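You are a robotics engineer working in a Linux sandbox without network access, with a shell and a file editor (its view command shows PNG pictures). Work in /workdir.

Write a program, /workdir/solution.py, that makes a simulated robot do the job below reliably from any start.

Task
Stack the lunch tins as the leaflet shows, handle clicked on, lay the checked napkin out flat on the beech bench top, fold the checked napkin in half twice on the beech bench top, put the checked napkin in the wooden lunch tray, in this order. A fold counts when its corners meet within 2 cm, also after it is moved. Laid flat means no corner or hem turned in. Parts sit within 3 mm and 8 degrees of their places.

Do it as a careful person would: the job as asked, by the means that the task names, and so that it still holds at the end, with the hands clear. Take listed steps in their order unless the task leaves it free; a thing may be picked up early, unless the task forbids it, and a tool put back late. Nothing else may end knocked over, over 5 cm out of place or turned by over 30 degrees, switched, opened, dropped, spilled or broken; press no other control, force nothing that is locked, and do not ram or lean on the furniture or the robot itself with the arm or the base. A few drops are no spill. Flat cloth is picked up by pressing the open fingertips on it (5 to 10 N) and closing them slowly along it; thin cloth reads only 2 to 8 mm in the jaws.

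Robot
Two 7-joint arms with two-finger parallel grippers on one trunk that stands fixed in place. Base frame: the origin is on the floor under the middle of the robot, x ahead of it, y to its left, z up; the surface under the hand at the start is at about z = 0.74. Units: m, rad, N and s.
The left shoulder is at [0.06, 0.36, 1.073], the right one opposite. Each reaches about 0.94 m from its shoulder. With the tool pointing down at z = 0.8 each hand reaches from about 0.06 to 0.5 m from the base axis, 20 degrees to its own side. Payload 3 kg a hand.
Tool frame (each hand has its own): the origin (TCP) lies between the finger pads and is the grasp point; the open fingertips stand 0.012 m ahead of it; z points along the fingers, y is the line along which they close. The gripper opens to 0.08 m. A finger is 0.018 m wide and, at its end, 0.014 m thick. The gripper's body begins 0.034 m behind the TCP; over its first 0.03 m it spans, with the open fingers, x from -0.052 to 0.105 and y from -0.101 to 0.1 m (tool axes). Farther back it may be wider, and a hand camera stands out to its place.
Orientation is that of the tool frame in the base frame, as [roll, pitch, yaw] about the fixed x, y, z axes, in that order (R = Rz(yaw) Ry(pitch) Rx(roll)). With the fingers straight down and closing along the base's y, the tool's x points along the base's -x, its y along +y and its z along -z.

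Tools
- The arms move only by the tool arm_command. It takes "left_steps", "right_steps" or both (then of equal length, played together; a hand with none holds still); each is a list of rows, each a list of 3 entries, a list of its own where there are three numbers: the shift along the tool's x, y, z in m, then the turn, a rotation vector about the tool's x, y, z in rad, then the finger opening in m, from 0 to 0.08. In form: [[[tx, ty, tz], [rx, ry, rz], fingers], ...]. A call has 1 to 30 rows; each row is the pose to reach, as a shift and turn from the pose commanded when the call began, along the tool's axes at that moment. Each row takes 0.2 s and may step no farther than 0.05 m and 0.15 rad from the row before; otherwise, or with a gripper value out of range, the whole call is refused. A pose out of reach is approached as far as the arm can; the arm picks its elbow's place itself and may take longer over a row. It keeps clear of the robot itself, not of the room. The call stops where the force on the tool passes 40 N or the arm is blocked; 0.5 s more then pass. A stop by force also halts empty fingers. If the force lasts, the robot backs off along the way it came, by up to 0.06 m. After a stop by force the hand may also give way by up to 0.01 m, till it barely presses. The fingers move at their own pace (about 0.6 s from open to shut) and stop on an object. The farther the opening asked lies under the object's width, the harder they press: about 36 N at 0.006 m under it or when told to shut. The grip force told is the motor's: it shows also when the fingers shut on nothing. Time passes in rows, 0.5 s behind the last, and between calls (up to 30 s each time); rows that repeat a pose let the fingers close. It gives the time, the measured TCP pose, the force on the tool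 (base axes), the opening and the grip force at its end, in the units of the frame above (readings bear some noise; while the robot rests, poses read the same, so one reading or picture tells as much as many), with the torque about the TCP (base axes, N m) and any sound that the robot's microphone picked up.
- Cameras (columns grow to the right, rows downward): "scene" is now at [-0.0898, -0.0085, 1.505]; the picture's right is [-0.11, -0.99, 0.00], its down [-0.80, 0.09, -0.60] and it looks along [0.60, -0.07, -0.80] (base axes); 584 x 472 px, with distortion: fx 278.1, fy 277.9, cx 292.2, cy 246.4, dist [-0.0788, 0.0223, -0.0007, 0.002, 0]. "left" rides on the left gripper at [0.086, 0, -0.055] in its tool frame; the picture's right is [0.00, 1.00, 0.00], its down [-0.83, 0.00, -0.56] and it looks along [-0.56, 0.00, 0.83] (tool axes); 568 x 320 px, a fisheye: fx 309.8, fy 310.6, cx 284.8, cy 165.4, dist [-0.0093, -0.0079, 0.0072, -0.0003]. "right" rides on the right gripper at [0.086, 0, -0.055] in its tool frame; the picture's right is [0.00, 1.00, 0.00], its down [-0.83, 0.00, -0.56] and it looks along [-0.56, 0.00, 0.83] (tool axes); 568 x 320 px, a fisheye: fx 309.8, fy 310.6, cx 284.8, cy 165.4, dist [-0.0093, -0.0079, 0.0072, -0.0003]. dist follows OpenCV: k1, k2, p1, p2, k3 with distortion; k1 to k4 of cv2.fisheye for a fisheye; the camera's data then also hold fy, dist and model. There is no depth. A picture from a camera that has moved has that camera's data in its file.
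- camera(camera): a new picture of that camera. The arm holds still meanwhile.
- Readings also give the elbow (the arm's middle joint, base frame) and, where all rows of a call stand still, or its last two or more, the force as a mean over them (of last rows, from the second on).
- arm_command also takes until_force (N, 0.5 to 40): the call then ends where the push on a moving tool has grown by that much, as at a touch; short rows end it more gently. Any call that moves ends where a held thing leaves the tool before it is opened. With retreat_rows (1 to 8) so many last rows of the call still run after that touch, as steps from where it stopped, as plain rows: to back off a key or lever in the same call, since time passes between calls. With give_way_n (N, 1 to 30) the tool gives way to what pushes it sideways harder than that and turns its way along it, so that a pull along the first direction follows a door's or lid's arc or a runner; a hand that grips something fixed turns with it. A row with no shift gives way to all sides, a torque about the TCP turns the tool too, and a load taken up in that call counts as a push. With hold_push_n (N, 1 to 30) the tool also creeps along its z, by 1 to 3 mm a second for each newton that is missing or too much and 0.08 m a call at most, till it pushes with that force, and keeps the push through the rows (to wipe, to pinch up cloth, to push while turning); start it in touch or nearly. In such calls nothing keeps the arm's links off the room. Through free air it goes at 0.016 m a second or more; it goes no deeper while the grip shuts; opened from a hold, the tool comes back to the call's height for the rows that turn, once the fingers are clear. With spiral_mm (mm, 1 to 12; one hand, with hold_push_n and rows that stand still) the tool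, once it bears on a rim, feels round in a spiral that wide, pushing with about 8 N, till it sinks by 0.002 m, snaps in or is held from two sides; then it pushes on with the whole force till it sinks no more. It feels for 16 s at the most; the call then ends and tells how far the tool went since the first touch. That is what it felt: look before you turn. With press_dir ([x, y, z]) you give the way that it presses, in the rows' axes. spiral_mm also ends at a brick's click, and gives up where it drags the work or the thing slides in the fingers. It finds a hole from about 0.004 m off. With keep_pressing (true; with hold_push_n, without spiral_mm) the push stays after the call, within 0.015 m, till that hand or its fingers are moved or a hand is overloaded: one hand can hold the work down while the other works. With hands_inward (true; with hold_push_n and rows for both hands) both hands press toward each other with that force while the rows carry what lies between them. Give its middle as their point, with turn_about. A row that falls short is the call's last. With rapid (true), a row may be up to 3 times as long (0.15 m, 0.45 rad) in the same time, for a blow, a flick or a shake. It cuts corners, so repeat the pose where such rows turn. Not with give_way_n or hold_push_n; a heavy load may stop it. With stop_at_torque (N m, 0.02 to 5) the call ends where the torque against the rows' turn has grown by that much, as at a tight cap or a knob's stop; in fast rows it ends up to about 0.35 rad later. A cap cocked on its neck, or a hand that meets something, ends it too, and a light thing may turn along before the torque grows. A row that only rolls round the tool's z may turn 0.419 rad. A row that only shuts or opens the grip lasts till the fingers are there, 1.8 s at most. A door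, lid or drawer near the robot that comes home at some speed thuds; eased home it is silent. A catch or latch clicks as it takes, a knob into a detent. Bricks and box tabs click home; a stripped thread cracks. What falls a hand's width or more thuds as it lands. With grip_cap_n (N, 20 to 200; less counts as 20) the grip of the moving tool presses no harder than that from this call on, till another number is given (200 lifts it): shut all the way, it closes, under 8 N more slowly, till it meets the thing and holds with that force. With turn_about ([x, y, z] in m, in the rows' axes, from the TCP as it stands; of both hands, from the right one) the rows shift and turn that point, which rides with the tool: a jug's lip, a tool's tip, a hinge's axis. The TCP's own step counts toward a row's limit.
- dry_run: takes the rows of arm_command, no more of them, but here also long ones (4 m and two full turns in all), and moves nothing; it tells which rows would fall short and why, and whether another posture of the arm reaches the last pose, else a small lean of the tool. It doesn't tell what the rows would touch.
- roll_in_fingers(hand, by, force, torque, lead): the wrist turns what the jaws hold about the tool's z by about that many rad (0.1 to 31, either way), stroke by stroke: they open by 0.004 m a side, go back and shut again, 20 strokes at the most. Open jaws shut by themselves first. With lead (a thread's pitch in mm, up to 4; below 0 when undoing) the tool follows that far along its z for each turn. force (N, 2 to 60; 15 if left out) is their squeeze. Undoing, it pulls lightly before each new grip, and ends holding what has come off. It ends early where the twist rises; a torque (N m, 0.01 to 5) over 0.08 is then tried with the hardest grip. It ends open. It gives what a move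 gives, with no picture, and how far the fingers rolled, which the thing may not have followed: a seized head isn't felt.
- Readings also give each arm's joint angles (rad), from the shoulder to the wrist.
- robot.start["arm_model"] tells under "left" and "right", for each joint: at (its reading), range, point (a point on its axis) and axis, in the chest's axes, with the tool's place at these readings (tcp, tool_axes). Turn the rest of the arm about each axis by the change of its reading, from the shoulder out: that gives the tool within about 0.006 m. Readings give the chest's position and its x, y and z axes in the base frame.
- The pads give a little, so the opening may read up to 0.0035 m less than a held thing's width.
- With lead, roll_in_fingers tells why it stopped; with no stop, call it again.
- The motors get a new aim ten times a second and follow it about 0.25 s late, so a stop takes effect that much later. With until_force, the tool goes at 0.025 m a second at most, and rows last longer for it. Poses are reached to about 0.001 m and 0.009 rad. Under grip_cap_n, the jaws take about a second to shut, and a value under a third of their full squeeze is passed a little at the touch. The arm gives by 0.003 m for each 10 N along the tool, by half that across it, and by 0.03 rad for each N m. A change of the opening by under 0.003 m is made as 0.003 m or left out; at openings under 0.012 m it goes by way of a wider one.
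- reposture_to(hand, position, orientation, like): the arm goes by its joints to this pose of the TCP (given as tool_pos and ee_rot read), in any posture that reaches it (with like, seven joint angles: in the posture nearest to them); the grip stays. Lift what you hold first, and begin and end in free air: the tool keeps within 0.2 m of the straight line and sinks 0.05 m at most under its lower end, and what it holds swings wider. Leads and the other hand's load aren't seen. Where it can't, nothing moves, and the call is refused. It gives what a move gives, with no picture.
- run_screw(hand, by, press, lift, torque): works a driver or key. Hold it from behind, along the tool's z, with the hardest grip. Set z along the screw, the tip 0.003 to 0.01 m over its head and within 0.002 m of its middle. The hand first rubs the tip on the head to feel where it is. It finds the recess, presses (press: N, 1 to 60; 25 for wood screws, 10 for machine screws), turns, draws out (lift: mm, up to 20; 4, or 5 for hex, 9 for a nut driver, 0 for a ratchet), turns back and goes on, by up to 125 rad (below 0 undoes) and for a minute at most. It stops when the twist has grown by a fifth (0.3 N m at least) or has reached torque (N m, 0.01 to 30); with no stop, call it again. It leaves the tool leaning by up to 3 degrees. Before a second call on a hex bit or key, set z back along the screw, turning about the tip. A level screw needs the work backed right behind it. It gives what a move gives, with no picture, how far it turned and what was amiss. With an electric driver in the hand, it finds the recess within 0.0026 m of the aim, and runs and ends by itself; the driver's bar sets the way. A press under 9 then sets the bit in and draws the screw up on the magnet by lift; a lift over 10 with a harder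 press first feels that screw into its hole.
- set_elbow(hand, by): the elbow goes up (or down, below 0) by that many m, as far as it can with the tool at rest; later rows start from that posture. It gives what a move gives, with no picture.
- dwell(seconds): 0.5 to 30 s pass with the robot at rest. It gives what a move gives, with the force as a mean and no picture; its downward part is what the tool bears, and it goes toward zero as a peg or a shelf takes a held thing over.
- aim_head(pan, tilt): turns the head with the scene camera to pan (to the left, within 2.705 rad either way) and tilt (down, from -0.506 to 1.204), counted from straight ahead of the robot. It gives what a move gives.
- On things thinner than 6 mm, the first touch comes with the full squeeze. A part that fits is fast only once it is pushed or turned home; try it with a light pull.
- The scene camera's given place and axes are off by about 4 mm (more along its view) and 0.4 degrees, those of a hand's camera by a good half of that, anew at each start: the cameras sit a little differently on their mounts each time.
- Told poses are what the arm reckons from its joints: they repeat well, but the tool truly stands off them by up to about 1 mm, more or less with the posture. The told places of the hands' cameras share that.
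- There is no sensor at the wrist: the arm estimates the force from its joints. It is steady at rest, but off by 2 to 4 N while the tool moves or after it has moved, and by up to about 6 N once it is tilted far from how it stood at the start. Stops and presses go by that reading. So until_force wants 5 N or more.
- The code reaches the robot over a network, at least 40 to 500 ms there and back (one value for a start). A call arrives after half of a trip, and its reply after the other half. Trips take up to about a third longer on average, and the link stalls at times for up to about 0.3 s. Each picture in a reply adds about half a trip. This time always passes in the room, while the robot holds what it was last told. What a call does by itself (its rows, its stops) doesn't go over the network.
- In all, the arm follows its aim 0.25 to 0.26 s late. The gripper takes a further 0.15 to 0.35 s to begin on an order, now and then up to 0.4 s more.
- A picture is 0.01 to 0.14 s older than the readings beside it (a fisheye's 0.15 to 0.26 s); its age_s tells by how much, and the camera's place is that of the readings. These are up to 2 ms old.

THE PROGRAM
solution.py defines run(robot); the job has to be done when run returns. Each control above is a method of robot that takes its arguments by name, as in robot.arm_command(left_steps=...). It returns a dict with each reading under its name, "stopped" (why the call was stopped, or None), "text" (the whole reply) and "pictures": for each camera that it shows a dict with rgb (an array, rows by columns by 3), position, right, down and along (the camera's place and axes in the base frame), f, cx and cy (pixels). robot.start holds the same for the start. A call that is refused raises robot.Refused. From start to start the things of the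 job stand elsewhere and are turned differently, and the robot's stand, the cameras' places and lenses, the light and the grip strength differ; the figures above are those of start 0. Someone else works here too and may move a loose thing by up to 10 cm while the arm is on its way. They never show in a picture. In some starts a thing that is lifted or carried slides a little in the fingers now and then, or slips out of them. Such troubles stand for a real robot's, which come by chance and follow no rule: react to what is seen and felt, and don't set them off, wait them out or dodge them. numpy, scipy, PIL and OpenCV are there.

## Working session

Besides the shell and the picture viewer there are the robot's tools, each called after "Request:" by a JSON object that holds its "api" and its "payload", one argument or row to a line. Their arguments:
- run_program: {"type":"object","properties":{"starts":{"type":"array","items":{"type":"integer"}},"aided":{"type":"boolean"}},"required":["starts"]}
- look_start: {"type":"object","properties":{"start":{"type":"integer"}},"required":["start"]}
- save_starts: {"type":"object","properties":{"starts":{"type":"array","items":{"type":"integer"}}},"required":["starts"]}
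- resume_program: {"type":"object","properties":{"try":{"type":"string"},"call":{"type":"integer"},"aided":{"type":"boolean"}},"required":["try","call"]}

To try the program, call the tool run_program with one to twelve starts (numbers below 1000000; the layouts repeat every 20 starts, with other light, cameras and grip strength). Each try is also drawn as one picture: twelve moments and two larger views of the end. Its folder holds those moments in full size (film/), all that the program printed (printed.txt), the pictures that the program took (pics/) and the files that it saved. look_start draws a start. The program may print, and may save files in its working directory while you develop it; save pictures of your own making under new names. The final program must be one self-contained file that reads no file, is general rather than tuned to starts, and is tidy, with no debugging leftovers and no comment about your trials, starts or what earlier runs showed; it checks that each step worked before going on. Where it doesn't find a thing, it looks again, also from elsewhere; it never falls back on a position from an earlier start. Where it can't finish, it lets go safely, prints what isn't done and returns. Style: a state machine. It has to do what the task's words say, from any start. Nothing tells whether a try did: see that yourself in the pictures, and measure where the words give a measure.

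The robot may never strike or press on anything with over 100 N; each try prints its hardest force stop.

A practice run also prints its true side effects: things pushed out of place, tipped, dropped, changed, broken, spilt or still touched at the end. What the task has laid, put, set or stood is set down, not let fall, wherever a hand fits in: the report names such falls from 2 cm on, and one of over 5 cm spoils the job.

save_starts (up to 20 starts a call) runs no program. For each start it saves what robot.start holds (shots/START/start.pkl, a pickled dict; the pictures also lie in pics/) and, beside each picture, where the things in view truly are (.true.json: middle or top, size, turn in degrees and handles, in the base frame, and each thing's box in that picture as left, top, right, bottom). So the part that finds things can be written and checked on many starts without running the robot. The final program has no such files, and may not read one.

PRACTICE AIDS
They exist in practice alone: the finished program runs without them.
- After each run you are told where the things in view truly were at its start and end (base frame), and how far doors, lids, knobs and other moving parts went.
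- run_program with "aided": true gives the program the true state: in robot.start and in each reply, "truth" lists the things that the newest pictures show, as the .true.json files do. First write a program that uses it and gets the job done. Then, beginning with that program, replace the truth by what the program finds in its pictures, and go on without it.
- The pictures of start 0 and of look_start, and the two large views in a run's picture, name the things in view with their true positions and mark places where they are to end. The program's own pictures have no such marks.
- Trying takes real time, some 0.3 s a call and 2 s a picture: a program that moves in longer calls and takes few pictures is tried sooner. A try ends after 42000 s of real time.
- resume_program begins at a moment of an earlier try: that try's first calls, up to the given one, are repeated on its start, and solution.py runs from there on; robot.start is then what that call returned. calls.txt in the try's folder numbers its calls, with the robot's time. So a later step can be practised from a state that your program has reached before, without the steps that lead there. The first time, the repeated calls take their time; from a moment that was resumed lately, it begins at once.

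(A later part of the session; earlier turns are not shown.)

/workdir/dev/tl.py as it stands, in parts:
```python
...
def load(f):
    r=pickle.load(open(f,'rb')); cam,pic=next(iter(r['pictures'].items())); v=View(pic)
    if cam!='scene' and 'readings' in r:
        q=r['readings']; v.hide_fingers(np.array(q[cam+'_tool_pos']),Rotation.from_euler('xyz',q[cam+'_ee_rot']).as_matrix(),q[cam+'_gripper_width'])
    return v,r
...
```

```bash
cd /workdir; cat dev/p3_room.py dev/p4_partsee.py
```

```text
# ---------------------------------------------------------------- the room

TRAY_HALF = 0.125
TRAY_FLOOR = 0.745
TRAY_TOP = 0.77
BOARD_HALF = 0.16
BOARD_Z = 0.752
HAND_BALLS = np.array([[0, y, -0.069, 0.035] for y in (-0.07, -0.035, 0, 0.035, 0.07)] + [
    [0, 0, -0.005, 0.02], [0, 0.03, -0.02, 0.015], [0, -0.03, -0.02, 0.015], [-0.033, 0, -0.056, 0.022],
    [0.05, 0, -0.065, 0.025], [0.086, 0, -0.06, 0.026], [0, 0, -0.16, 0.06]])


@dataclass(frozen=True)
class Square:
    centre: np.ndarray
    yaw: float
    half: float

    def gap(self, points):
        """Distances of points from the square, below 0 inside it."""
        way = heading(self.yaw)
        beyond = np.abs((points - self.centre) @ np.array([way, across(way)]).T) - self.half
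        return np.linalg.norm(np.maximum(beyond, 0), axis=-1) + np.minimum(beyond.max(-1), 0)

    def rim(self):
        return rectangle(self.centre, self.yaw, 2 * self.half, 2 * self.half)


def rectangle(centre, angle, length, width):
    """Points along the sides of a rectangle whose length lies at an angle."""
    a, b = heading(angle) * length / 2, across(heading(angle)) * width / 2
    corners = centre + np.array([a + b, a - b, -a - b, b - a, a + b])
    return np.vstack([np.linspace(p, q, 6, endpoint=False) for p, q in zip(corners, corners[1:])])


@dataclass
class Room:
    """The bench's near and right edges and what stands on it; posts are rows of x, y, radius and top."""
    near: float
    right: float
    board: Square
    tray: Square
    posts: np.ndarray

    def floor_gap(self, points, tray=True):
        """The least distance of points on the bench from its edges and from the things on it."""
        gaps = [points[:, 0] - self.near, points[:, 1] - self.right, self.board.gap(points),
                np.linalg.norm(points[:, None] - self.posts[:, :2], axis=-1) - self.posts[:, 2]]
        return min(gap.min() for gap in gaps + [self.tray.gap(points)] * tray)

    def level(self, xy):
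        """The height of the surface at a place."""
        return BOARD_Z if self.board.gap(xy) < 0.03 else TRAY_FLOOR if self.tray.gap(xy) < 0 else BENCH_Z

    def clearance(self, pose):
        """How far a hand stays from the things that stand up from the bench."""
        balls = pose.point + HAND_BALLS[:, :3] @ pose.axes.T
        beside = np.linalg.norm(balls[:, None, :2] - self.posts[:, :2], axis=-1) - self.posts[:, 2]
        posts = np.maximum(beside, balls[:, 2:] - self.posts[:, 3]).min(1, initial=1)
        walls = np.maximum(abs(self.tray.gap(balls[:, :2])), balls[:, 2] - TRAY_TOP + 0.008)
        return (np.minimum(posts, walls) - HAND_BALLS[:, 3]).min()

    def ease(self, poses):
        """The least margin that hands have to the limits of their arms and wrists, to things and to each other."""
        margins = [arm_gap(poses)] if len(poses) == 2 else []
        for hand, pose in poses.items():
            twist = SIDE[hand] * (pose.yaw - bearing(pose.point - SHOULDER[hand]))
            margins += [pose.reach(hand), 0.1 * min(1.9 - twist, twist + 3.45), self.clearance(pose)]
        return min(margins)


def find_square(plan, redness, half):
    """The square of that size which is redder along the inside of its sides than outside them, or None."""
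    steps = np.arange(-round(1.5 * half / plan.cell), round(1.5 * half / plan.cell) + 1) * plan.cell
    grid = np.stack(np.meshgrid(steps, steps, indexing="ij"), -1)
    found = []
    for yaw in np.radians(np.arange(-45, 45, 2.5)):
        score = 0
        for way in (heading(yaw + k * np.pi / 2) for k in range(4)):
            inside = (half - grid @ way) / 0.01
            kernel = inside * np.exp(-inside ** 2) * (abs(grid @ across(way)) < half - 0.01)
            score += np.clip(cv2.filter2D(np.float32(redness), -1, 2 * kernel / abs(kernel).sum()), -0.15, 0.15) / 4
        found.append((score.max(), Square(plan.xy.reshape(-1, 2)[score.argmax()], yaw, half)))
    score, square = max(found, key=lambda entry: entry[0])
    return square if score > 0.045 else None


def find_room(view):
    """The room as the head's camera shows it, or None."""
    plan = Plan(view, (0.62, -0.08), 0.78, BENCH_Z + 0.008, 0.004)
    x, y = np.moveaxis(plan.xy, -1, 0)
    redness, yellowness = chroma(cv2.GaussianBlur(plan.rgb, (0, 0), 0.8))
    middle = plan.seen & (np.hypot(x - 0.7, y + 0.15) < 0.25)
    red, yellow = np.median(redness[middle]), np.median(yellowness[middle])
    wood = plan.seen & (yellowness > 0.62 * yellow) & (redness > 0.4 * red)
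    patch = largest_patch(plan.opened(wood, 0.012), middle)
    near = np.median(np.where(patch, x, np.inf).min(0)[patch.any(0)]) + 0.016
    right = np.median(np.where(patch, y, np.inf).min(1)[patch.any(1)][:150])
    shade = np.where(wood | (redness > red), np.clip(redness - red, -0.1, 0.25), 0)
    tray = find_square(plan, shade, TRAY_HALF)
    board = tray and find_square(plan, shade * (tray.gap(plan.xy) > 0.04), BOARD_HALF)
    if not board:
        return None
    others = plan.seen & ~wood & (x > near + 0.02) & (x < near + 0.7) & (y > right + 0.02) & (y < right + 1.19)
    others = plan.opened(others & (board.gap(plan.xy) > 0.03) & (tray.gap(plan.xy) > 0.02), 0.008)
    labels, count = ndimage.label(plan.closed(others, 0.02))
    posts = [np.zeros((0, 4))]
    for thing in (labels == k + 1 for k in range(count)):
        napkin_or_arm = redness[thing].mean() > red or x[thing].min() < near + 0.04
        if not napkin_or_arm:
            depth = np.cumsum(thing, 0) * plan.cell
            height = np.minimum(0.02 + 1.4 * depth, 0.27 if thing.sum() * plan.cell ** 2 > 0.03 else 0.035)
            cells = np.dstack([x, y, np.full(x.shape, 0.018), BENCH_Z + height])
            posts.append(cells[::6, ::6][(thing & (depth < 0.2))[::6, ::6]])
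    return Room(near, right, board, tray, np.vstack(posts))


# ---------------------------------------------------------------- seeing the tins

RODS = np.array([[-0.056, 0.0, 0.0], [0.056, 0.0, 0.0]])
TIN_RADIUS = 0.048
ROD_TOP = 0.157


@dataclass(frozen=True)
class Frame:
    """Where a part is: the middle of its top, and its axes, with x through its holes or rods and z up."""
    point: np.ndarray
    axes: np.ndarray

    @property
    def yaw(self):
        return bearing(self.axes[:, 0])

    def place(self, points):
        return self.point + np.asarray(points) @ self.axes.T

    def moved(self, shift, rotvec):
        return Frame(self.point + shift, turn(rotvec) @ self.axes)

    def carried(self, before, after):
        """Where it gets to when it is held while the hand goes from one pose to another."""
        swing = after.axes @ before.axes.T
        return Frame(after.point + swing @ (self.point - before.point), swing @ self.axes)


def upright(xy, z, yaw=0.0):
    return Frame(vec(xy, z), turn(UP * yaw))


def ring(centre, radius, width, height, count):
    """Rows of point, direction, width and height that describe a level ring with an edge on either side."""
    return np.array([vec(centre + radius * vec(heading(a), 0), across(heading(a)), 0, width, height)
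                     for a in np.linspace(0, 2 * np.pi, count, endpoint=False)])


def bar(start, end, width, height, count):
    """The same for a straight piece."""
    return np.array([vec(p, unit(np.subtract(end, start)), width, height) for p in np.linspace(start, end, count)])


RIM = ring(-0.001 * UP, 0.0467, 0.0033, 0.0036, 90)
EYELETS = np.vstack([ring(rod - 0.0014 * UP, 0.0055, 0.0038, 0, 24) for rod in RODS])
TIN = np.vstack([RIM, EYELETS])
LID = ring(0, TIN_RADIUS, 0, 0, 90)
SOCKETS = np.vstack([ring(rod, 0.0046, 0.0048, 0, 24) for rod in RODS])
HANDLE = np.vstack([SOCKETS, bar(RODS[0] * 0.8, RODS[1] * 0.8, 0.018, 0, 40)])
WALLS = np.vstack([bar(vec(0.1225 * way - 0.11 * across(way), 0), vec(0.1225 * way + 0.11 * across(way), 0), 0.005, 0, 30)
                   for way in map(heading, np.arange(4) * np.pi / 2)])
STANDING = 0.02, 0.02, 0.004, 1e-5, 1e-5, 0.2
HELD = 0.005, 0.005, 0.005, 0.05, 0.05, 0.05


def rods(rim_height):
    """The carrier's rods above the rim of its topmost tin."""
    top = UP * (ROD_TOP - rim_height)
    return np.vstack([piece for rod in RODS for piece in (bar(rod + 0.004 * UP, rod + top - 0.015 * UP, 0.0055, 0, 24),
                                                          bar(rod + top - 0.011 * UP, rod + top - 0.002 * UP, 0.0038, 0, 8))])


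class Edges:
    """Fits the rings and bars of a part to the edges in a picture."""

    def __init__(self, view):
        self.view = view
        self.image = np.log(cv2.GaussianBlur(view.rgb.astype(np.float32), (0, 0), 0.6) + 20)

    def _profiles(self, shape, frame, offsets):
        """The pieces in view, their normals in the picture, and how well both their edges show at offsets along those."""
        view = self.view
        points, ways = frame.place(shape[:, :3]), shape[:, 3:6] @ frame.axes.T
        sides = np.cross(ways, points - view.place)
        sides /= np.linalg.norm(sides, axis=1, keepdims=True)
        steep = (sides @ frame.axes[:, 2:]) ** 2
        sides *= np.sqrt(shape[:, 6:7] ** 2 * (1 - steep) + shape[:, 7:] ** 2 * steep) / 2
        normals = (view.project(points + 1e-4 * ways) - view.project(points))[:, ::-1] * (-1, 1)
        normals /= np.linalg.norm(normals, axis=1, keepdims=True)
        seen = view.sample(points[None], view.clear)[0] > 0.99
        strengths = []
        for edge in (points + sides, points - sides):
            ends = [np.float32(view.project(edge)[:, None] + (offsets[:, None] + d) * normals[:, None]) for d in (-0.6, 0.6)]
            a, b = (cv2.remap(self.image, uv, None, cv2.INTER_LINEAR, borderMode=cv2.BORDER_REPLICATE) for uv in ends)
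            change = np.linalg.norm(a - b, axis=-1)
            strengths.append(change / (change + 0.25))
        return points[seen], normals[seen], np.mean(strengths, 0)[seen]

    def strength(self, shape, frame, leeway=0.0):
        """How well the shape shows there, from 0 to 1, give or take a few pixels."""
        profiles = self._profiles(shape, frame, np.linspace(-leeway, leeway, 5))[2]
        return float(profiles.max(1).sum() / max(len(profiles), len(shape) / 4))

    def turned(self, shape, frame):
        """The frame turned about its z to where the shape shows best."""
        frames = [frame.moved(0, frame.axes[:, 2] * angle) for angle in np.radians(np.arange(-90, 90, 1.5))]
        return max(frames, key=lambda f: self.strength(shape, f, 1.0))

    def fit(self, shape, frame, doubt, reach=6.0):
        """The frame moved onto the edges nearby; doubt tells how far off its three shifts and three turns may be."""
        moved = np.zeros(6)
        for spread in np.geomspace(reach, 0.7, 14):
            offsets = np.linspace(-2.5, 2.5, 41) * spread
            points, normals, profiles = self._profiles(shape, frame, offsets)
            if not len(points):
                break
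            odds = profiles ** 6 * np.exp(-0.5 * (offsets / spread) ** 2) + 1e-12
            misses = odds @ offsets / odds.sum(1)
            scatter = odds @ offsets ** 2 / odds.sum(1) - misses ** 2
            weights = profiles.max(1) ** 2 / (scatter + 0.3 * spread ** 2 + misses ** 2)
            motions = [np.eye(3)[k] + 0 * points for k in range(3)] + [np.cross(e, points - frame.point) for e in np.eye(3)]
            slopes = np.array([((self.view.project(points + 1e-4 * m) - self.view.project(points)) * normals).sum(1) / 1e-4
                               for m in motions])
            prior = 1 / np.square(doubt)
            step = np.linalg.solve(slopes * weights @ slopes.T + np.diag(prior), slopes * weights @ misses - prior * moved)
            frame, moved = frame.moved(step[:3], step[3:]), moved + step
        return frame


def peaks(plan, score, least, apart, most):
    """The places where a score is highest in its neighbourhood, the best first."""
    tops = (score > least) & (score == ndimage.maximum_filter(score, round(2 * apart / plan.cell)))
    return plan.xy[tops][np.argsort(-score[tops])][:most]


def circle_kernel(plan, radius):
    steps = np.arange(-round(radius / plan.cell) - 1, round(radius / plan.cell) + 2)
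    return np.uint8(abs(np.hypot(steps[:, None], steps) - radius / plan.cell) < 0.8)


def wall_colour(view, frame):
    """The colour of a tin's wall on the side of the camera."""
    toward = bearing(view.place - frame.point)
    points = [[frame.point + vec(TIN_RADIUS * heading(toward + a), -down) for a in np.linspace(-0.7, 0.7, 12)]
              for down in (0.016, 0.022, 0.028)]
    redness, yellowness = (np.median(c) for c in chroma(view.sample(points).astype(float)))
    return "green" if redness < 0.15 else "red" if redness > 0.8 * yellowness + 0.15 else "yellow"


def find_rims(edges, near, half, z):
    """The dark rims of tins at about a height."""
    plan = Plan(edges.view, near, half, z, 0.0012)
    light = np.log(plan.rgb[..., 0] + 20)
    lines = np.minimum(cv2.morphologyEx(light, cv2.MORPH_BLACKHAT, np.ones((9, 9))), 0.5) * plan.seen
    kernel = circle_kernel(plan, 0.0467)
    score = cv2.filter2D(cv2.dilate(lines, np.ones((3, 3))), -1, kernel / kernel.sum(), borderType=cv2.BORDER_CONSTANT)
    rims = [edges.fit(RIM, upright(xy, z), STANDING, 4) for xy in peaks(plan, score, 0.27, 0.04, 6)]
    return [rim for rim in rims if edges.strength(RIM, rim) > 0.45]


def find_lids(edges, near, half, z):
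    """White discs with a dark knob."""
    plan = Plan(edges.view, near, half, z + 0.014, 0.0012)
    light = cv2.GaussianBlur(np.log(plan.rgb[..., 2] + 20), (0, 0), 2)
    score = (cv2.erode(light, circle_kernel(plan, 0.024)) - light) * plan.seen
    lids = [edges.fit(LID, upright(xy, z), STANDING, 10) for xy in peaks(plan, score, 0.45, 0.04, 2)]
    return [lid for lid in lids if edges.strength(LID, lid) > 0.55]


def find_handles(edges, near, half, z):
    """Dark red bars of the handle's size with bright ends, the clearest first."""
    plan = Plan(edges.view, near, half, z - 0.002, 0.0015)
    image, size = np.log(plan.rgb + 20), len(plan.rgb)
    brightest, redness = cv2.dilate(image[..., 2], np.ones((7, 7))), chroma(plan.rgb)[0]
    score, yaws = np.zeros((2, size, size), np.float32)
    for yaw in np.radians(np.arange(0, 180, 3)):
        warp = cv2.getRotationMatrix2D(((size - 1) / 2,) * 2, -np.degrees(yaw), 1)
        turned = cv2.warpAffine(image, warp, (size, size), borderMode=cv2.BORDER_REPLICATE)
        down, along = (np.linalg.norm(np.diff(turned, axis=k, append=0), axis=-1) for k in (0, 1))
        sides = cv2.blur(cv2.dilate(along / (along + 0.25), np.ones((1, 3))), (1, 60))
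        ends = cv2.blur(cv2.dilate(down / (down + 0.25), np.ones((5, 1))), (7, 1))
        both = (np.minimum(np.roll(sides, 6, 1), np.roll(sides, -6, 1)) - 0.5 * sides
                + 0.5 * np.minimum(np.roll(ends, 34, 0), np.roll(ends, -34, 0)))
        both = cv2.warpAffine(np.float32(both), warp, (size, size), flags=cv2.WARP_INVERSE_MAP)
        yaws[both > score], score = yaw, np.maximum(score, both)
    handles = []
    for xy in peaks(plan, score * plan.seen, 0.25, 0.02, 12):
        handle = edges.fit(HANDLE, upright(xy, z, plan.at(yaws, xy[None])[0]), STANDING, 4)
        ends, between = handle.place(RODS)[:, :2], np.linspace(*handle.place(RODS * 0.7)[:, :2], 10)
        if (edges.strength(HANDLE, handle) > 0.4 and plan.at(redness, between).min() > 0.05
                and np.median(plan.at(image[..., 2], between)) < plan.at(brightest, ends).min() - 0.25):
            handles.append(handle)
    return sorted(handles, key=lambda handle: -edges.strength(HANDLE, handle))


def shows_holes(view, handle):
    """Whether the handle lies with its sockets upward."""
    rings = handle.place(SOCKETS[:, :3]).reshape(2, -1, 3)
    holes = rings + 0.85 * (handle.place(RODS)[:, None] - rings)
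    ring_light, hole_light = (view.sample(points)[..., 2] + 20.0 for points in (rings, holes))
    return (np.percentile(ring_light, 20, axis=1) / hole_light.mean(1)).max() > 1.3


def find_tray(view, near, half):
    """The tray round a place, fitted to the top of its walls, or None."""
    plan = Plan(view, near, half + 1.6 * TRAY_HALF, TRAY_TOP, 0.004)
    redness, yellowness = chroma(cv2.GaussianBlur(plan.rgb, (0, 0), 0.8))
    wood = np.percentile(redness[plan.seen & (yellowness > 0.2)], 25) if (plan.seen & (yellowness > 0.2)).any() else 0
    square = find_square(plan, np.clip(redness - wood, 0, 0.25) * plan.seen * (yellowness > 0.2), TRAY_HALF)
    if not square:
        return None
    edges = Edges(view)
    frame = edges.fit(WALLS, upright(square.centre, TRAY_TOP, square.yaw), STANDING, 8)
    log('  tray', frame.point, np.degrees(frame.yaw), edges.strength(WALLS, frame))
    return Square(frame.point[:2], frame.yaw, TRAY_HALF) if edges.strength(WALLS, frame) > 0.3 else None
```

```bash
cd /workdir; cat dev/p9_job.py dev/dbg.py dev/x_all.py dev/lg.sh dev/tl.py dev/t_raw.py; cat dev/p8_tray.py
```

```text
# ---------------------------------------------------------------- the job

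class Job:
    """The state machine: each state is a method that does one step, checks it, and names the next state."""

    TRIES = {"look_round": 4, "stack_tins": 24, "flatten": 12}
    TASKS = ("the tins are not stacked with the handle clicked on", "the napkin is not laid out flat",
             "the napkin is not folded twice", "the napkin is not in the tray", "the tray is not back in its place")

    def __init__(self, robot):
        self.robot, self.arms = robot, Arms(robot)
        self.room = self.tins = self.tray = self.napkin = self.open_cloth = None
        self.visits = {}
        self.done = 0

    def look_round(self):
        self.robot.aim_head(pan=(0.0, -0.15, 0.15, 0.0)[self.visits["look_round"] - 1], tilt=0.9)
        step_aside(self.arms)
        self.room = find_room(self.arms.look("scene"))
        if not self.room:
            return "look_round"
        self.tins, self.tray = Tins(self.arms, self.room), Tray(self.arms, self.room)
        return "stack_tins"

    def stack_tins(self):
        self.tins.survey()
        if PARTS[self.tins.top] is not GRIP:
            self.tins.add()
            return "stack_tins"
        self.done = 1
        self.napkin = Napkin(self.arms, self.room)
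        return "park_tray"

    def park_tray(self):
        self.arms.travel({"left": self.napkin.rest}, self.room, leeway=0.2)
        if self.tray.home is None or not self.tray.stands_at(self.tray.parking):
            self.tray.slide(self.tray.parking)
        return "flatten"

    def flatten(self):
        self.done = 1
        self.open_cloth = self.napkin.flatten()
        self.done = 2
        return "fold_once"

    def fold_once(self):
        self.napkin.fold_once(self.open_cloth)
        return "fold_twice"

    def fold_twice(self):
        self.napkin.fold_twice()
        self.done = 3
        return "fetch_tray"

    def fetch_tray(self):
        self.tray.slide(self.napkin.berth)
        return "fill_tray"

    def fill_tray(self):
        self.napkin.put_in_tray()
        self.done = 4
        return "return_tray"

    def return_tray(self):
        self.tray.slide(self.tray.home)
        self.tray.locate()
        return "check" if self.tray.stands_at(self.tray.home) else "return_tray"

    def check(self):
        self.napkin.check_in_tray()
        self.done = 5
        return "finish"

    def recover(self, state):
        """Free the hands after a step that did not work, and name the state to go on with."""
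        if state == "stack_tins" and self.tins.carrying:
            self.tins.set_down()
        if state in ("flatten", "fold_once", "fold_twice", "fill_tray", "check"):
            self.napkin.let_go()
            return "park_tray"
        return state

    def finish(self):
        if self.tray and self.tray.home and not self.tray.stands_at(self.tray.home):
            step_aside(self.arms)
            self.tray.slide(self.tray.home)
        step_aside(self.arms)

    def run(self):
        troubles = (Trouble, self.robot.Refused)
        state = "look_round"
        while state != "finish":
            self.visits[state] = self.visits.get(state, 0) + 1
            if self.visits[state] > self.TRIES.get(state, 14):
                break
            try:
                log('##', state, self.arms.reading["t"])
                state = getattr(self, state)()
            except troubles as trouble:
                print(f"{state}: {str(trouble)[:90]}")
                log('TROUBLE', str(trouble)[:100], [l[:150] for l in self.arms.reading['text'].split('\n') if 'reach' in l])
                for _ in range(3):
                    with suppress(*troubles):
                        state = self.recover(state)
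                        break
        with suppress(*troubles):
            self.finish()
        print("done" if self.done == len(self.TASKS) else "not done: " + "; ".join(self.TASKS[self.done:]))


def run(robot):
    Job(robot).run()


# ---- development only
import os, pickle
START=int(os.getcwd().split('start')[-1].split('_')[0]) if 'start' in os.getcwd().split('/')[-1] else 0
def log(*a):
    with open('log.txt','a') as f: print(*[np.round(x,4).tolist() if isinstance(x,(np.ndarray,float)) else x for x in a],file=f)
LIMIT=[1e9]
class Quit(Exception): pass
class Spy:
    def __init__(s,robot):
        s.r=robot; s.start=robot.start; s.Refused=robot.Refused; s.last=robot.start; s.n=0; s.truth={t['name']:t for t in robot.start.get('truth',[])}; s.calls=0; s.cloth=0
    def __getattr__(s,name):
        def call(**k):
            if s.last.get('t',0)>LIMIT[0]: print('time limit'); raise Quit()
            r=getattr(s.r,name)(**k); s.calls+=1
            if 'hold_push_n' in k and s.cloth: log('   [%d t=%.0f] press'%(s.calls,r['t']),[(h[0],round(r[h+'_gripper_width']*1000,1),round(r[h+'_tool_pos'][2]*1000-740,1),round(r[h+'_wrist_force'][2])) for h in HANDS if h+'_steps' in k])
            if 't' in r: s.last=r
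            if r.get('stopped'): log('   [%d t=%.1f] %s'%(s.calls,s.last['t'],r['stopped'][:90]))
            if name=='camera':
                import inspect
                fn=[f.function for f in inspect.stack()[1:6] if not f.function.startswith(('look','<','view','glance'))][0]
                for t in r.get('truth',[]): s.truth[t['name']]=t
                d=dict(r); d['readings']={a:b for a,b in s.last.items() if a not in('pictures','truth')}
                pickle.dump(d,open('%03d_%s.pkl'%(s.calls,fn),'wb'))
                t=next((t for t in r.get('truth',[]) if 'napkin' in t['name']),None)
                if t and s.cloth:
                    c=np.array(t['own_corners']); 
                    log('   [%d t=%.1f] %s open %.2f top %.3f'%(s.calls,s.last['t'],fn,t['lies_open'],t['top_z']),str(np.int32(c*1000-[0,0,741]).tolist()).replace(' ',''))
            return r
        return call
ROLL=1 if START//20%2 else -1
def tr(a,*ks):
    T=a.robot.truth
    log('     ',*['%s %s %d/%d'%(k,np.int32(np.round(np.array(t['centre'])*1000)).tolist(),t['yaw'],t['tilt']) for k in ks for n,t in T.items() if k in n and 'prep' not in n and (k!='red' or 'red en' in n)])
class TinJob(Job):
    def park_tray(s):
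        tr(s.arms,'green','yellow','red','lid','handle'); log(s.arms.reading['left_joint angles']); return 'finish'
def run(robot):
    LIMIT[0]=260
    try: TinJob(Spy(robot)).run()
    except Quit: pass
#!/bin/bash
r=$1; shift
for s in "$@"; do echo "== $s"; cat /workdir/runs/${r}_start$s/log.txt | grep -v -E "${SKIP:-refine|strips|apex ease}" | sed -e 's/^ *//' -e 's/ t=\([0-9]*\)\.[0-9]\]/ \1]/' -e "s/[()']//g" -e 's/, /,/g' -e 's/ top 0\./ ^/' | cut -c1-${W:-150}; done
import sys,pickle,glob,os
src=''.join(open('/workdir/dev/'+f).read() for f in sorted(os.listdir('/workdir/dev')) if f.startswith('p') and f[1].isdigit())
def log(*a): print(np.round(a[-1],2),end=' ')
exec(compile(src,'parts','exec'))
def load(f):
    r=pickle.load(open(f,'rb')); cam,pic=next(iter(r['pictures'].items())); v=View(pic)
    if cam!='scene' and 'readings' in r:
        q=r['readings']; v.hide_fingers(np.array(q[cam+'_tool_pos']),Rotation.from_euler('xyz',q[cam+'_ee_rot']).as_matrix(),q[cam+'_gripper_width'])
    return v,r
def truth(r,key):
    return next((t for t in r.get('truth',[]) if key in t['name']),None)
def canvas(P,sc=1):
    im=P.rgb[::-1,::-1,::-1].astype(np.uint8).copy(); im[~P.seen[::-1,::-1]]//=3
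    im=cv2.resize(im,None,fx=sc,fy=sc); n=P.rgb.shape[0]
    return im,lambda xy:np.int32(np.round((n-1-(np.asarray(xy)[...,:2]-P.origin)[...,::-1]/P.cell+0.5)*sc-0.5))
def sheet(ims,cols,out='/workdir/dev/a.png'):
    H=max(i.shape[0] for i in ims); W=max(i.shape[1] for i in ims)
    ims=[cv2.copyMakeBorder(i,0,H-i.shape[0],0,W-i.shape[1],0) for i in ims]
    while len(ims)%cols: ims.append(ims[0]*0)
    cv2.imwrite(out,np.vstack([np.hstack(ims[i:i+cols]) for i in range(0,len(ims),cols)]))
def draw_cloth(f,half=0.25,cell=0.0015,sc=1):
    v,r=load(f); t=truth(r,'napkin'); c=t['centre'] if t else v.place+v.axes[2]*(0.74-v.place[2])/v.axes[2][2]
    P=Plan(v,c,half,0.742,cell); C=Cloth(P); im,px=canvas(P,sc)
    if len(C.outline): cv2.polylines(im,[px(C.outline)],True,(255,0,0))
    for p,q in C.hems(): cv2.line(im,px(p.tip+p.inward*.02),px(q.tip+q.inward*.02),(0,255,255),2)
    for k in C.corners:
        cv2.line(im,px(k.tip),px(k.tip+k.inward*0.03),(0,160,0),2); cv2.putText(im,'%d/%.0f'%(k.match*100,k.grade*100),px(k.tip-k.inward*0.015)-[20,0],0,.4,(0,0,0))
    fl=C.flatness()
    t=truth(r,'napkin')
    if t:
        for q in t['own_corners']: cv2.circle(im,px(q),3,(255,0,255),-1 if q[2]<0.746 else 1)
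    cv2.putText(im,f.split('start')[-1][:-4]+' %.2f f%.2f g%.0f T%.2f'%(C.area/NAPKIN**2,fl[0],fl[1]*1000,t['lies_open'] if t else 0),(3,12),0,.45,(0,255,0))
    return im
def crop(f,key='napkin',half=90,size=334):
    v,r=load(f); t=truth(r,key); cx,cy=np.int32(v.project(t['centre'])) if t else (292,200)
    im=cv2.copyMakeBorder(v.rgb[...,::-1],half,half,half,half,0)[cy:cy+2*half,cx:cx+2*half]
    im=cv2.resize(im,(size,size),interpolation=cv2.INTER_CUBIC); cv2.putText(im,f.split('start')[-1][:-4],(3,12),0,.45,(0,255,0)); return im
def overlay(v,items,box=None,sc=3):
    im=cv2.resize(v.rgb[...,::-1],None,fx=sc,fy=sc,interpolation=cv2.INTER_CUBIC); allp=[]
    for shape,fr in items:
        pts,ways=fr.place(shape[:,:3]),shape[:,3:6]@fr.axes.T
        sides=np.cross(ways,pts-v.place); sides/=np.linalg.norm(sides,axis=1,keepdims=True); st=(sides@fr.axes[:,2:])**2; sides*=np.sqrt(shape[:,6:7]**2*(1-st)+shape[:,7:]**2*st)/2
        for e in (pts+sides,pts-sides):
            for p in (v.project(e)+0.5)*sc-0.5: cv2.circle(im,np.int32(p*16),16,(0,255,0),-1,cv2.LINE_AA,4); allp.append(p)
    lo=np.int32(np.clip(np.min(allp,0)-15,0,None)); hi=np.int32(np.max(allp,0)+15)
    return np.ascontiguousarray(im[lo[1]:hi[1],lo[0]:hi[0]][::-1,::-1])
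def true_frame(r,key,z=None):
    t=truth(r,key); return upright(t['centre'][:2],t['foot_top_z'][1] if z is None else z,np.radians(t['yaw']))
def diff(a,b):
    return np.round((a.point-b.point)*1000,1).tolist(),np.round(np.degrees(Rotation.from_matrix(a.axes@b.axes.T).as_rotvec()),1).tolist()
STAND=(0.02,0.02,0.003,1e-5,1e-5,0.2); HELD=(0.005,0.005,0.005,0.05,0.05,0.05)
from tl import *
# usage: t_raw.py cols scale files(pkl)
ims=[]
for f in sys.argv[3:]:
    v,r=load(f); im=v.rgb[::-1,::-1,::-1] if v.fisheye else v.rgb[...,::-1]
    im=cv2.resize(im,None,fx=float(sys.argv[2]),fy=float(sys.argv[2]),interpolation=cv2.INTER_CUBIC); cv2.putText(im,f.split('start')[-1][:-4],(3,14),0,.5,(0,255,0)); ims.append(im)
sheet(ims,int(sys.argv[1]))


# ---------------------------------------------------------------- moving the tray

ASIDE = {hand: Pose(vec(0.45, 0.5 * SIDE[hand], 1.15), -0.5 * SIDE[hand]) for hand in HANDS}


def step_aside(arms):
    """Both hands up and out of the head's view."""
    arms.follow({hand: [arms.pose[hand].at_height(max(arms.pose[hand].point[2], 1.0)), ASIDE[hand]] for hand in HANDS}, leeway=1)


class Tray:
    """Slides the tray over the bench with the right hand on its far wall."""

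    def __init__(self, arms, room):
        self.arms, self.room = arms, room
        self.home = None
        self.parking = Square(vec(room.near + 0.185, room.right + 0.14), 0.0, TRAY_HALF)

    def locate(self):
        room = self.room
        for distance in (0.4, 0.48, 0.4):
            view = viewpoint(vec(room.tray.centre + (0.015, 0), BENCH_Z), distance, 0.0, 0.13).within_reach("right")
            self.arms.travel({"right": view}, room, leeway=0.2)
            tray = find_tray(self.arms.look("right"), room.tray.centre, 0.13)
            if tray:
                room.tray = tray
                return
            step_aside(self.arms)
            room.tray = (find_room(self.arms.look("scene")) or room).tray
        raise Trouble("the tray is not to be seen")

    @staticmethod
    def grip(tray, opening, up=0.0):
        return Pose(vec(tray.centre + heading(tray.yaw) * 0.1225, TRAY_TOP + 0.002 + up), tray.yaw + np.pi / 2, opening)

    def take(self):
        arms = self.arms
        for _ in range(3):
            self.locate()
            tray = self.room.tray
            arms.travel({"right": self.grip(tray, 0.03, 0.08)}, self.room)
            arms.go("right", self.grip(tray, 0.03, 0.018))
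            if not arms.play(arms.rows({"right": [self.grip(tray, 0.03)]}, 0.05), until_force=9):
                arms.play({"right": [self.grip(tray, 0.0)]}, grip_cap_n=40)
                if 0.0025 < arms.width("right") < 0.012:
                    self.home = self.home or tray
                    return
            self.let_go()
        raise Trouble("the tray was not caught")

    def let_go(self):
        pose = self.arms.measured("right").but(opening=0.02)
        self.arms.go("right", pose, pose, pose, pose.shifted(z=0.08), leeway=1)

    def slide(self, goal):
        """Along the bench's near side, round the things farther back."""
        self.take()
        start = self.room.tray
        nearer, farther = sorted((start, goal), key=lambda tray: tray.centre[0])
        corner = replace(farther, centre=vec(nearer.centre[0], farther.centre[1]))
        try:
            self.arms.go("right", self.grip(corner, 0.0), self.grip(goal, 0.0), speed=0.15)
            if self.arms.width("right") < 0.0025:
                raise Trouble("the tray slipped")
            self.room.tray = goal
        finally:
            self.let_go()

    def stands_at(self, place):
        tray = self.room.tray
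        return dist(tray.centre, place.centre) < 0.025 and abs(nearest_angle(tray.yaw - place.yaw, 0, np.pi / 2)) < 0.15
```

```bash
cd /workdir; SKIP="changed by" W=130 dev/lg.sh 026 5 18 | head -120
```

```text
== 5
## look_round 0.0
## stack_tins 4.1
survey 0 [425.9937,211.0926,748.9857] -89.6599
located yellow [398.685,374.4792,794.9245] -89.4879 -89.4847
jaws 0.0037 0.7904
[13 25] stopped in row 3 left hand: the held thing left the tool; the commanded pose is now the 
TROUBLE stopped in row 3 left hand: the held thing left the tool; the commanded pose is now the measured o []
## stack_tins 28.9
survey 0 [425.9384,210.3994,748.9065] -89.6877
located yellow [401.25,373.9666,795.3252] -88.9267 -88.9727
jaws 0.0037 0.7894
[25 47] stopped in row 5 left hand: the held thing left the tool; the commanded pose is now the 
TROUBLE stopped in row 5 left hand: the held thing left the tool; the commanded pose is now the measured o []
## stack_tins 50.6
survey 0 [425.7564,210.8501,748.885] -89.5937
located yellow [433.8025,371.1649,794.9695] -90.5071 -90.727
jaws 0.0062 0.7898
## stack_tins 74.7
survey 0 [426.0567,210.6832,749.2429] -89.6742
located yellow [433.3375,370.4427,795.2036] -89.0605 -88.9314
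jaws 0.0062 0.7897
## stack_tins 98.6
survey 0 [426.1289,210.7596,748.8007] -89.5934
located yellow [433.0062,369.8349,794.982] -88.6362 -88.3861
jaws 0.0062 0.7901
## stack_tins 122.4
survey 0 [426.0959,210.8507,748.7791] -89.4711
located yellow [433.0981,369.1779,795.3624] -87.7262 -87.701
jaws 0.0062 0.7905
## stack_tins 146.8
survey 0 [425.8888,210.7413,749.058] -89.6492
located yellow [432.9845,368.533,794.9688] -86.9534 -86.9632
jaws 0.0064 0.79
## stack_tins 171.7
survey 0 [426.1024,210.762,748.9471] -89.6031
located yellow [432.7817,368.1568,794.4709] -86.7802 -86.6662
jaws 0.0062 0.7899
## stack_tins 195.8
survey 0 [425.9364,210.9067,749.0719] -89.5823
located yellow [432.7057,367.7079,795.1591] -86.0748 -85.9794
jaws 0.0064 0.7896
## stack_tins 219.7
survey 0 [425.8625,210.7077,749.3914] -89.7104
located yellow [432.1164,367.3265,794.6977] -85.4599 -85.1068
jaws 0.0064 0.7897
## stack_tins 243.9
survey 0 [425.6783,210.4193,749.0369] -89.6488
located yellow [432.6249,367.0524,795.5265] -85.5068 -85.4402
jaws 0.0062 0.7896
== 18
## look_round 0.0
## stack_tins 4.8
survey 0 [375.0197,131.2662,746.0628] 80.943
located yellow [376.2321,297.017,792.5671] 80.9052 -99.1862
jaws 0.0026 0.7899
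held [-2.8311,-2.1263,-4.9153] [0.0564,-0.3117,-2.0092] 0.5065
below [0.3127,-0.2804,0.0001] 0.4723
down 0.8842
## stack_tins 38.8
survey 1 [374.6086,131.6848,747.4001] 81.5265
located red [504.8182,276.5965,793.1133] 80.8687 -99.2343
jaws 0.0036 0.7897
[26 51] stopped in row 5 left hand: the held thing left the tool; the commanded pose is now the 
TROUBLE stopped in row 5 left hand: the held thing left the tool; the commanded pose is now the measured o []
## stack_tins 53.6
survey 1 [374.898,131.4296,746.9633] 81.3509
located red [536.0599,266.5276,792.8973] 80.7253 -98.8667
jaws 0.0036 0.7903
[38 71] stopped in row 4 left hand: the held thing left the tool; the commanded pose is now the 
TROUBLE stopped in row 4 left hand: the held thing left the tool; the commanded pose is now the measured o []
## stack_tins 74.3
survey 1 [374.6137,131.5117,746.9768] 81.4756
located red [544.3837,259.3366,796.2067] 81.9985 -93.089
jaws 0.0022 0.7895
held [-3.6804,-0.7007,9.6598] [-4.6143,0.0669,2.2695] 0.4055
## stack_tins 102.3
survey 1 [374.6404,131.4053,747.3277] 81.349
located red [541.8843,255.1711,792.8681] -87.7011 -98.0015
jaws 0.0037 0.7897
held [-2.8588,-2.3032,-4.9505] [-0.2026,-0.3954,1.6145] 0.6133
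below [-0.0785,0.2475,0.0001] 0.4908
down 0.0825
## stack_tins 123.7
survey 2 [373.7566,131.2605,747.0805] 81.5158
located lid [504.7126,115.6717,758.3591] -0.001 -158.7549
jaws 0.0172 0.7791
held [-3.1032,0.9456,-3.8074] [1.4234,0.1141,-0.0118] 0.5402
below [0.3157,-0.0598,0.0] 0.5742
down 3.478
held [0.5238,-0.3665,-0.7248] [-0.7172,0.6113,-0.0] 0.6294
below [1.2805,1.2915,-0.0] 0.3474
## stack_tins 150.9
survey 1 [373.3938,131.7679,746.8861] 81.3928
TROUBLE the red part is not to be seen []
## stack_tins 176.8
survey 1 [373.9875,131.307,747.593] 81.418
TROUBLE the red part is not to be seen []
## stack_tins 202.7
survey 1 [374.0911,131.3851,747.296] 81.3562
TROUBLE the red part is not to be seen []
## stack_tins 228.3
survey 1 [374.1783,131.7745,747.5402] 81.3631
TROUBLE the red part is not to be seen []
## stack_tins 254.1
survey 1 [374.0677,131.6326,747.4867] 81.3963
```

```bash
cd /workdir; SKIP="changed by|##|survey" W=110 dev/lg.sh 026 14 4 1 | grep -v -E "^(below|jaws 0.003[567])" | head -75; python3 - <<'E'
import json,glob
for f in glob.glob('/workdir/shots/0/pics/*scene*.true.json')[:1]:
    for t in json.load(open(f)) if isinstance(json.load(open(f)),list) else json.load(open(f)).get('things',[]):
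        if any(k in t['name'] for k in ('lid','red','handle','green')): print(json.dumps(t)[:900])
E
```

```text
== 14
located yellow [401.7778,417.3418,793.9698] -89.6231 -94.2629
jaws 0.0034 0.7889
held [1.452,-5.2039,-2.0258] [0.865,-0.8121,5.8982] 0.5428
down 0.1492
located red [532.0744,417.622,794.078] -89.6528 -90.1316
jaws 0.0034 0.79
held [2.7903,-4.9665,-2.3274] [-0.0351,-0.7804,6.3175] 0.5583
down 0.483
located lid [553.2192,255.0656,760.4823] -0.0002 -158.7549
jaws 0.0171 0.7788
held [-4.5529,8.9645,6.9356] [5.5267,-0.2983,0.0966] 0.3967
[46 102] stopped in row 5 left hand: the force on the tool passed its limit at 40 N the readings
located lid [553.2626,254.2924,760.7667] -0.0002 -158.7549
jaws 0.0171 0.7787
held [-4.2541,9.3276,6.6571] [5.7966,0.0675,0.1327] 0.4069
located lid [554.3814,252.8996,760.5231] 0.0001 -158.7549
jaws 0.0171 0.7793
held [-4.4195,8.634,3.5397] [2.7904,1.7902,0.1094] 0.3633
located lid [555.6391,250.8516,760.7846] -0.0004 -158.7549
jaws 0.0171 0.779
held [-4.3858,8.8605,7.3929] [6.2255,0.3388,0.1361] 0.4011
located lid [556.1474,249.345,760.3828] -0.0013 -158.7549
jaws 0.0171 0.7787
held [-4.4791,9.7213,6.8241] [5.9219,0.1807,0.1507] 0.3783
located lid [557.557,247.0733,760.4225] -0.0006 -158.7549
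jaws 0.0171 0.7791
held [-4.5475,8.6015,4.1416] [3.0185,2.5262,0.0448] 0.3592
== 4
located yellow [400.8889,325.5653,795.4968] -89.8654 -89.8581
jaws 0.0034 0.7898
held [0.136,4.0309,-1.2683] [-0.2565,-0.9383,-4.1107] 0.5794
down 3.1236
held [0.0765,-0.0099,0.2154] [-0.1527,0.1213,-0.2813] 0.5864
down 3.2431
held [-0.1746,0.2796,-0.1889] [0.1083,0.0082,0.015] 0.5832
down 2.8482
located red [529.711,325.6306,794.8156] -89.8905 -90.2978
jaws 0.0 0.7905
located red [510.668,272.2309,796.4972] -89.8398 -94.4757
jaws 0.0034 0.7897
held [0.3949,4.1848,-1.9935] [-0.4668,-0.8795,-4.0219] 0.5932
down 1.5882
located lid [559.3931,158.5842,761.8003] 0.0008 -158.7549
jaws 0.017 0.7793
held [-0.0516,0.371,-2.8971] [0.0526,-1.8485,0.0285] 0.3868
located lid [558.8962,159.0925,761.1137] 0.0004 -158.7549
jaws 0.017 0.7791
held [-3.0032,6.4022,5.098] [4.8705,1.847,0.0782] 0.3807
located lid [559.2381,157.9956,760.607] 0.0006 -158.7549
jaws 0.017 0.7791
held [-2.8762,4.855,5.1898] [3.8753,2.1905,0.0331] 0.3848
located lid [558.7856,157.8021,761.2791] 0.0005 -158.7549
jaws 0.017 0.7789
[97 174] stopped in row 8 left hand: the held thing left the tool; the commanded pose is now the 
TROUBLE stopped in row 8 left hand: the held thing left the tool; the commanded pose is now the measured o []
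located lid [528.2818,149.0551,761.3698] 0.0013 -158.7549
jaws 0.017 0.7789
held [-3.8171,4.9988,4.4651] [4.2996,3.8487,0.0162] 0.3963
located lid [528.7986,148.7071,761.5666] 0.0013 -158.7549
jaws 0.017 0.7793
held [-3.124,5.9313,4.8356] [4.4215,3.8067,-0.0091] 0.3945
located lid [529.5846,148.1546,761.3056] 0.0012 -158.7549
jaws 0.017 0.7789
held [0.0432,-0.1771,-2.6823] [-0.1979,-1.8531,0.0246] 0.398
== 1
located yellow [390.3718,426.4761,799.7119] 89.0299 -90.9187
held [3.4219,2.4589,2.6516] [-0.2652,-0.4239,-2.7697] 0.5129
down 0.0411
located red [519.9059,424.175,800.0444] 89.0437 -91.0288
held [3.3326,2.3598,3.9347] [-0.3454,-0.5058,-1.8334] 0.5113
down 0.3693
located lid [544.0321,256.1022,765.351] 0.0036 -158.7549
jaws 0.0172 0.7784
held [-2.4999,7.1888,7.2977] [3.6023,-3.2923,0.1137] 0.3905
{"name": "green lunch carrier", "centre": [0.414, 0.235, 0.831], "size": [0.12, 0.096, 0.158], "yaw": -83.0, "tilt": 0, "foot_top_z": [0.752, 0.909], "box": [162, 235, 216, 282]}
{"name": "red enamel tin", "centre": [0.499, 0.41, 0.774], "size": [0.126, 0.096, 0.045], "yaw": -83.0, "tilt": 0, "foot_top_z": [0.752, 0.797], "box": [125, 234, 164, 264]}
{"name": "white enamel lid", "centre": [0.543, 0.25, 0.767], "size": [0.096, 0.096, 0.03], "yaw": -83.0, "tilt": 0, "foot_top_z": [0.752, 0.782], "box": [183, 227, 210, 248]}
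{"name": "wooden carrier handle", "centre": [0.596, 0.414, 0.76], "size": [0.126, 0.018, 0.016], "yaw": -83.0, "tilt": 0, "foot_top_z": [0.752, 0.768], "box": [134, 224, 171, 236]}
```

```bash
cd /workdir; ls runs/026_start14/*put_on* runs/026_start18/*.pkl runs/026_start4/*put_on* | tr '\n' ' '; cat runs/026_start18/printed.txt | head; ls runs/026_start18 | grep -v pkl
```

```text
runs/026_start14/014_put_on.pkl runs/026_start14/029_put_on.pkl runs/026_start14/044_put_on.pkl runs/026_start14/057_put_on.pkl runs/026_start14/070_put_on.pkl runs/026_start14/083_put_on.pkl runs/026_start14/096_put_on.pkl runs/026_start14/109_put_on.pkl runs/026_start18/003_run.pkl runs/026_start18/005_search.pkl runs/026_start18/007_survey.pkl runs/026_start18/009_locate.pkl runs/026_start18/014_put_on.pkl runs/026_start18/020_survey.pkl runs/026_start18/022_locate.pkl runs/026_start18/030_survey.pkl runs/026_start18/032_search.pkl runs/026_start18/034_locate.pkl runs/026_start18/042_survey.pkl runs/026_start18/044_search.pkl runs/026_start18/046_locate.pkl runs/026_start18/051_put_on.pkl runs/026_start18/057_survey.pkl runs/026_start18/059_locate.pkl runs/026_start18/064_put_on.pkl runs/026_start18/070_survey.pkl runs/026_start18/072_locate.pkl runs/026_start18/077_put_on.pkl runs/026_start18/081_put_on.pkl runs/026_start18/087_survey.pkl runs/026_start18/089_search.pkl runs/026_start18/091_search.pkl runs/026_start18/093_search.pkl runs/026_start18/095_search.pkl runs/026_start18/097_survey.pkl runs/026_start18/099_search.pkl runs/026_start18/101_search.pkl runs/026_start18/103_search.pkl runs/026_start18/105_search.pkl runs/026_start18/107_survey.pkl runs/026_start18/109_search.pkl runs/026_start18/111_search.pkl runs/026_start18/113_search.pkl runs/026_start18/115_search.pkl runs/026_start18/117_survey.pkl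 runs/026_start18/119_search.pkl runs/026_start18/121_search.pkl runs/026_start18/123_search.pkl runs/026_start18/125_search.pkl runs/026_start18/127_survey.pkl runs/026_start4/014_put_on.pkl runs/026_start4/018_put_on.pkl runs/026_start4/022_put_on.pkl runs/026_start4/046_put_on.pkl runs/026_start4/059_put_on.pkl runs/026_start4/072_put_on.pkl runs/026_start4/085_put_on.pkl runs/026_start4/110_put_on.pkl runs/026_start4/123_put_on.pkl runs/026_start4/136_put_on.pkl stack_tins: stopped in row 5 (left hand): the held thing left the tool; the commanded pose is now the 
stack_tins: stopped in row 4 (left hand): the held thing left the tool; the commanded pose is now the 
stack_tins: the red part is not to be seen
stack_tins: the red part is not to be seen
stack_tins: the red part is not to be seen
stack_tins: the red part is not to be seen
time limit
calls.txt
film
film.png
log.txt
pics
printed.txt
solution.py
```

```bash
cd /workdir/dev; R=../runs; python3 t_raw.py 3 0.8 $R/026_start14/044_put_on.pkl $R/026_start4/059_put_on.pkl $R/026_start18/077_put_on.pkl $R/026_start18/081_put_on.pkl $R/026_start18/087_survey.pkl $(ls $R/026_start12/*survey.pkl | tail -1); grep -n "" $R/026_start18/calls.txt | sed -n 76,88p | cut -c1-200
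```

```text
76:76 137.9 s arm_command
77:77 138.1 s camera
78:78 139.6 s arm_command
79:79 141.4 s arm_command
80:80 143.1 s arm_command
81:81 143.2 s camera
82:82 147.0 s arm_command
83:83 148.1 s arm_command
84:84 149.8 s arm_command
85:85 150.9 s arm_command
86:86 154.2 s arm_command
87:87 154.4 s camera
88:88 157.5 s arm_command
```

View /workdir/dev/a.png

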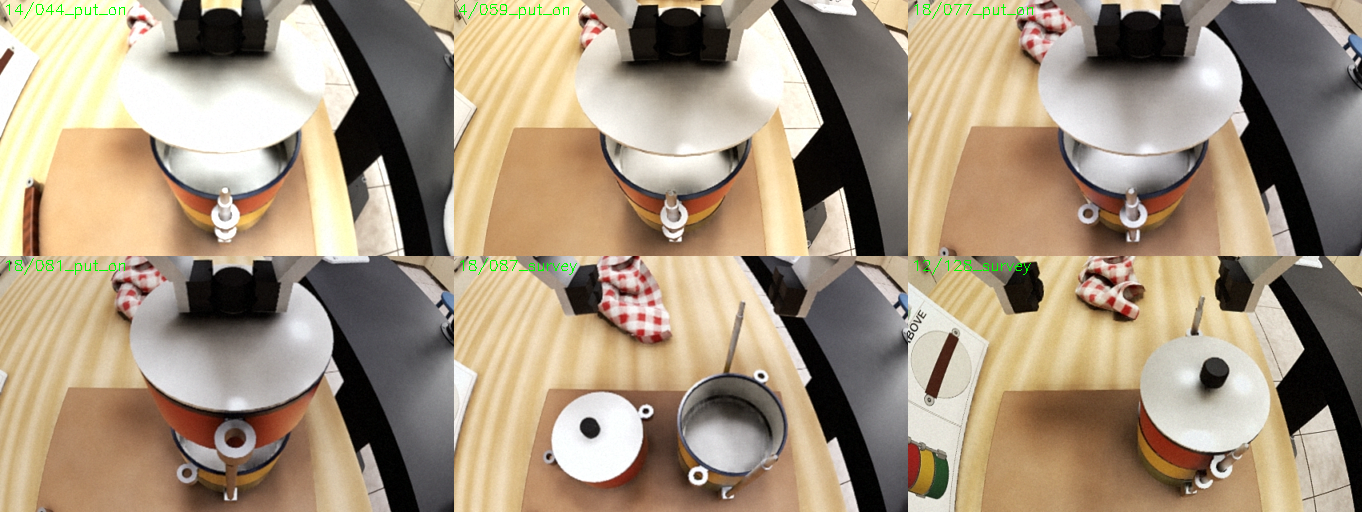

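```bash
cd /workdir/dev; R=../runs; python3 t_raw.py 3 0.8 $R/026_start18/009_locate.pkl $R/026_start18/014_put_on.pkl $R/026_start18/020_survey.pkl $R/026_start18/051_put_on.pkl $(ls $R/026_start5/*locate.pkl | sed -n '2p;3p')
```

```text
(no output)
```

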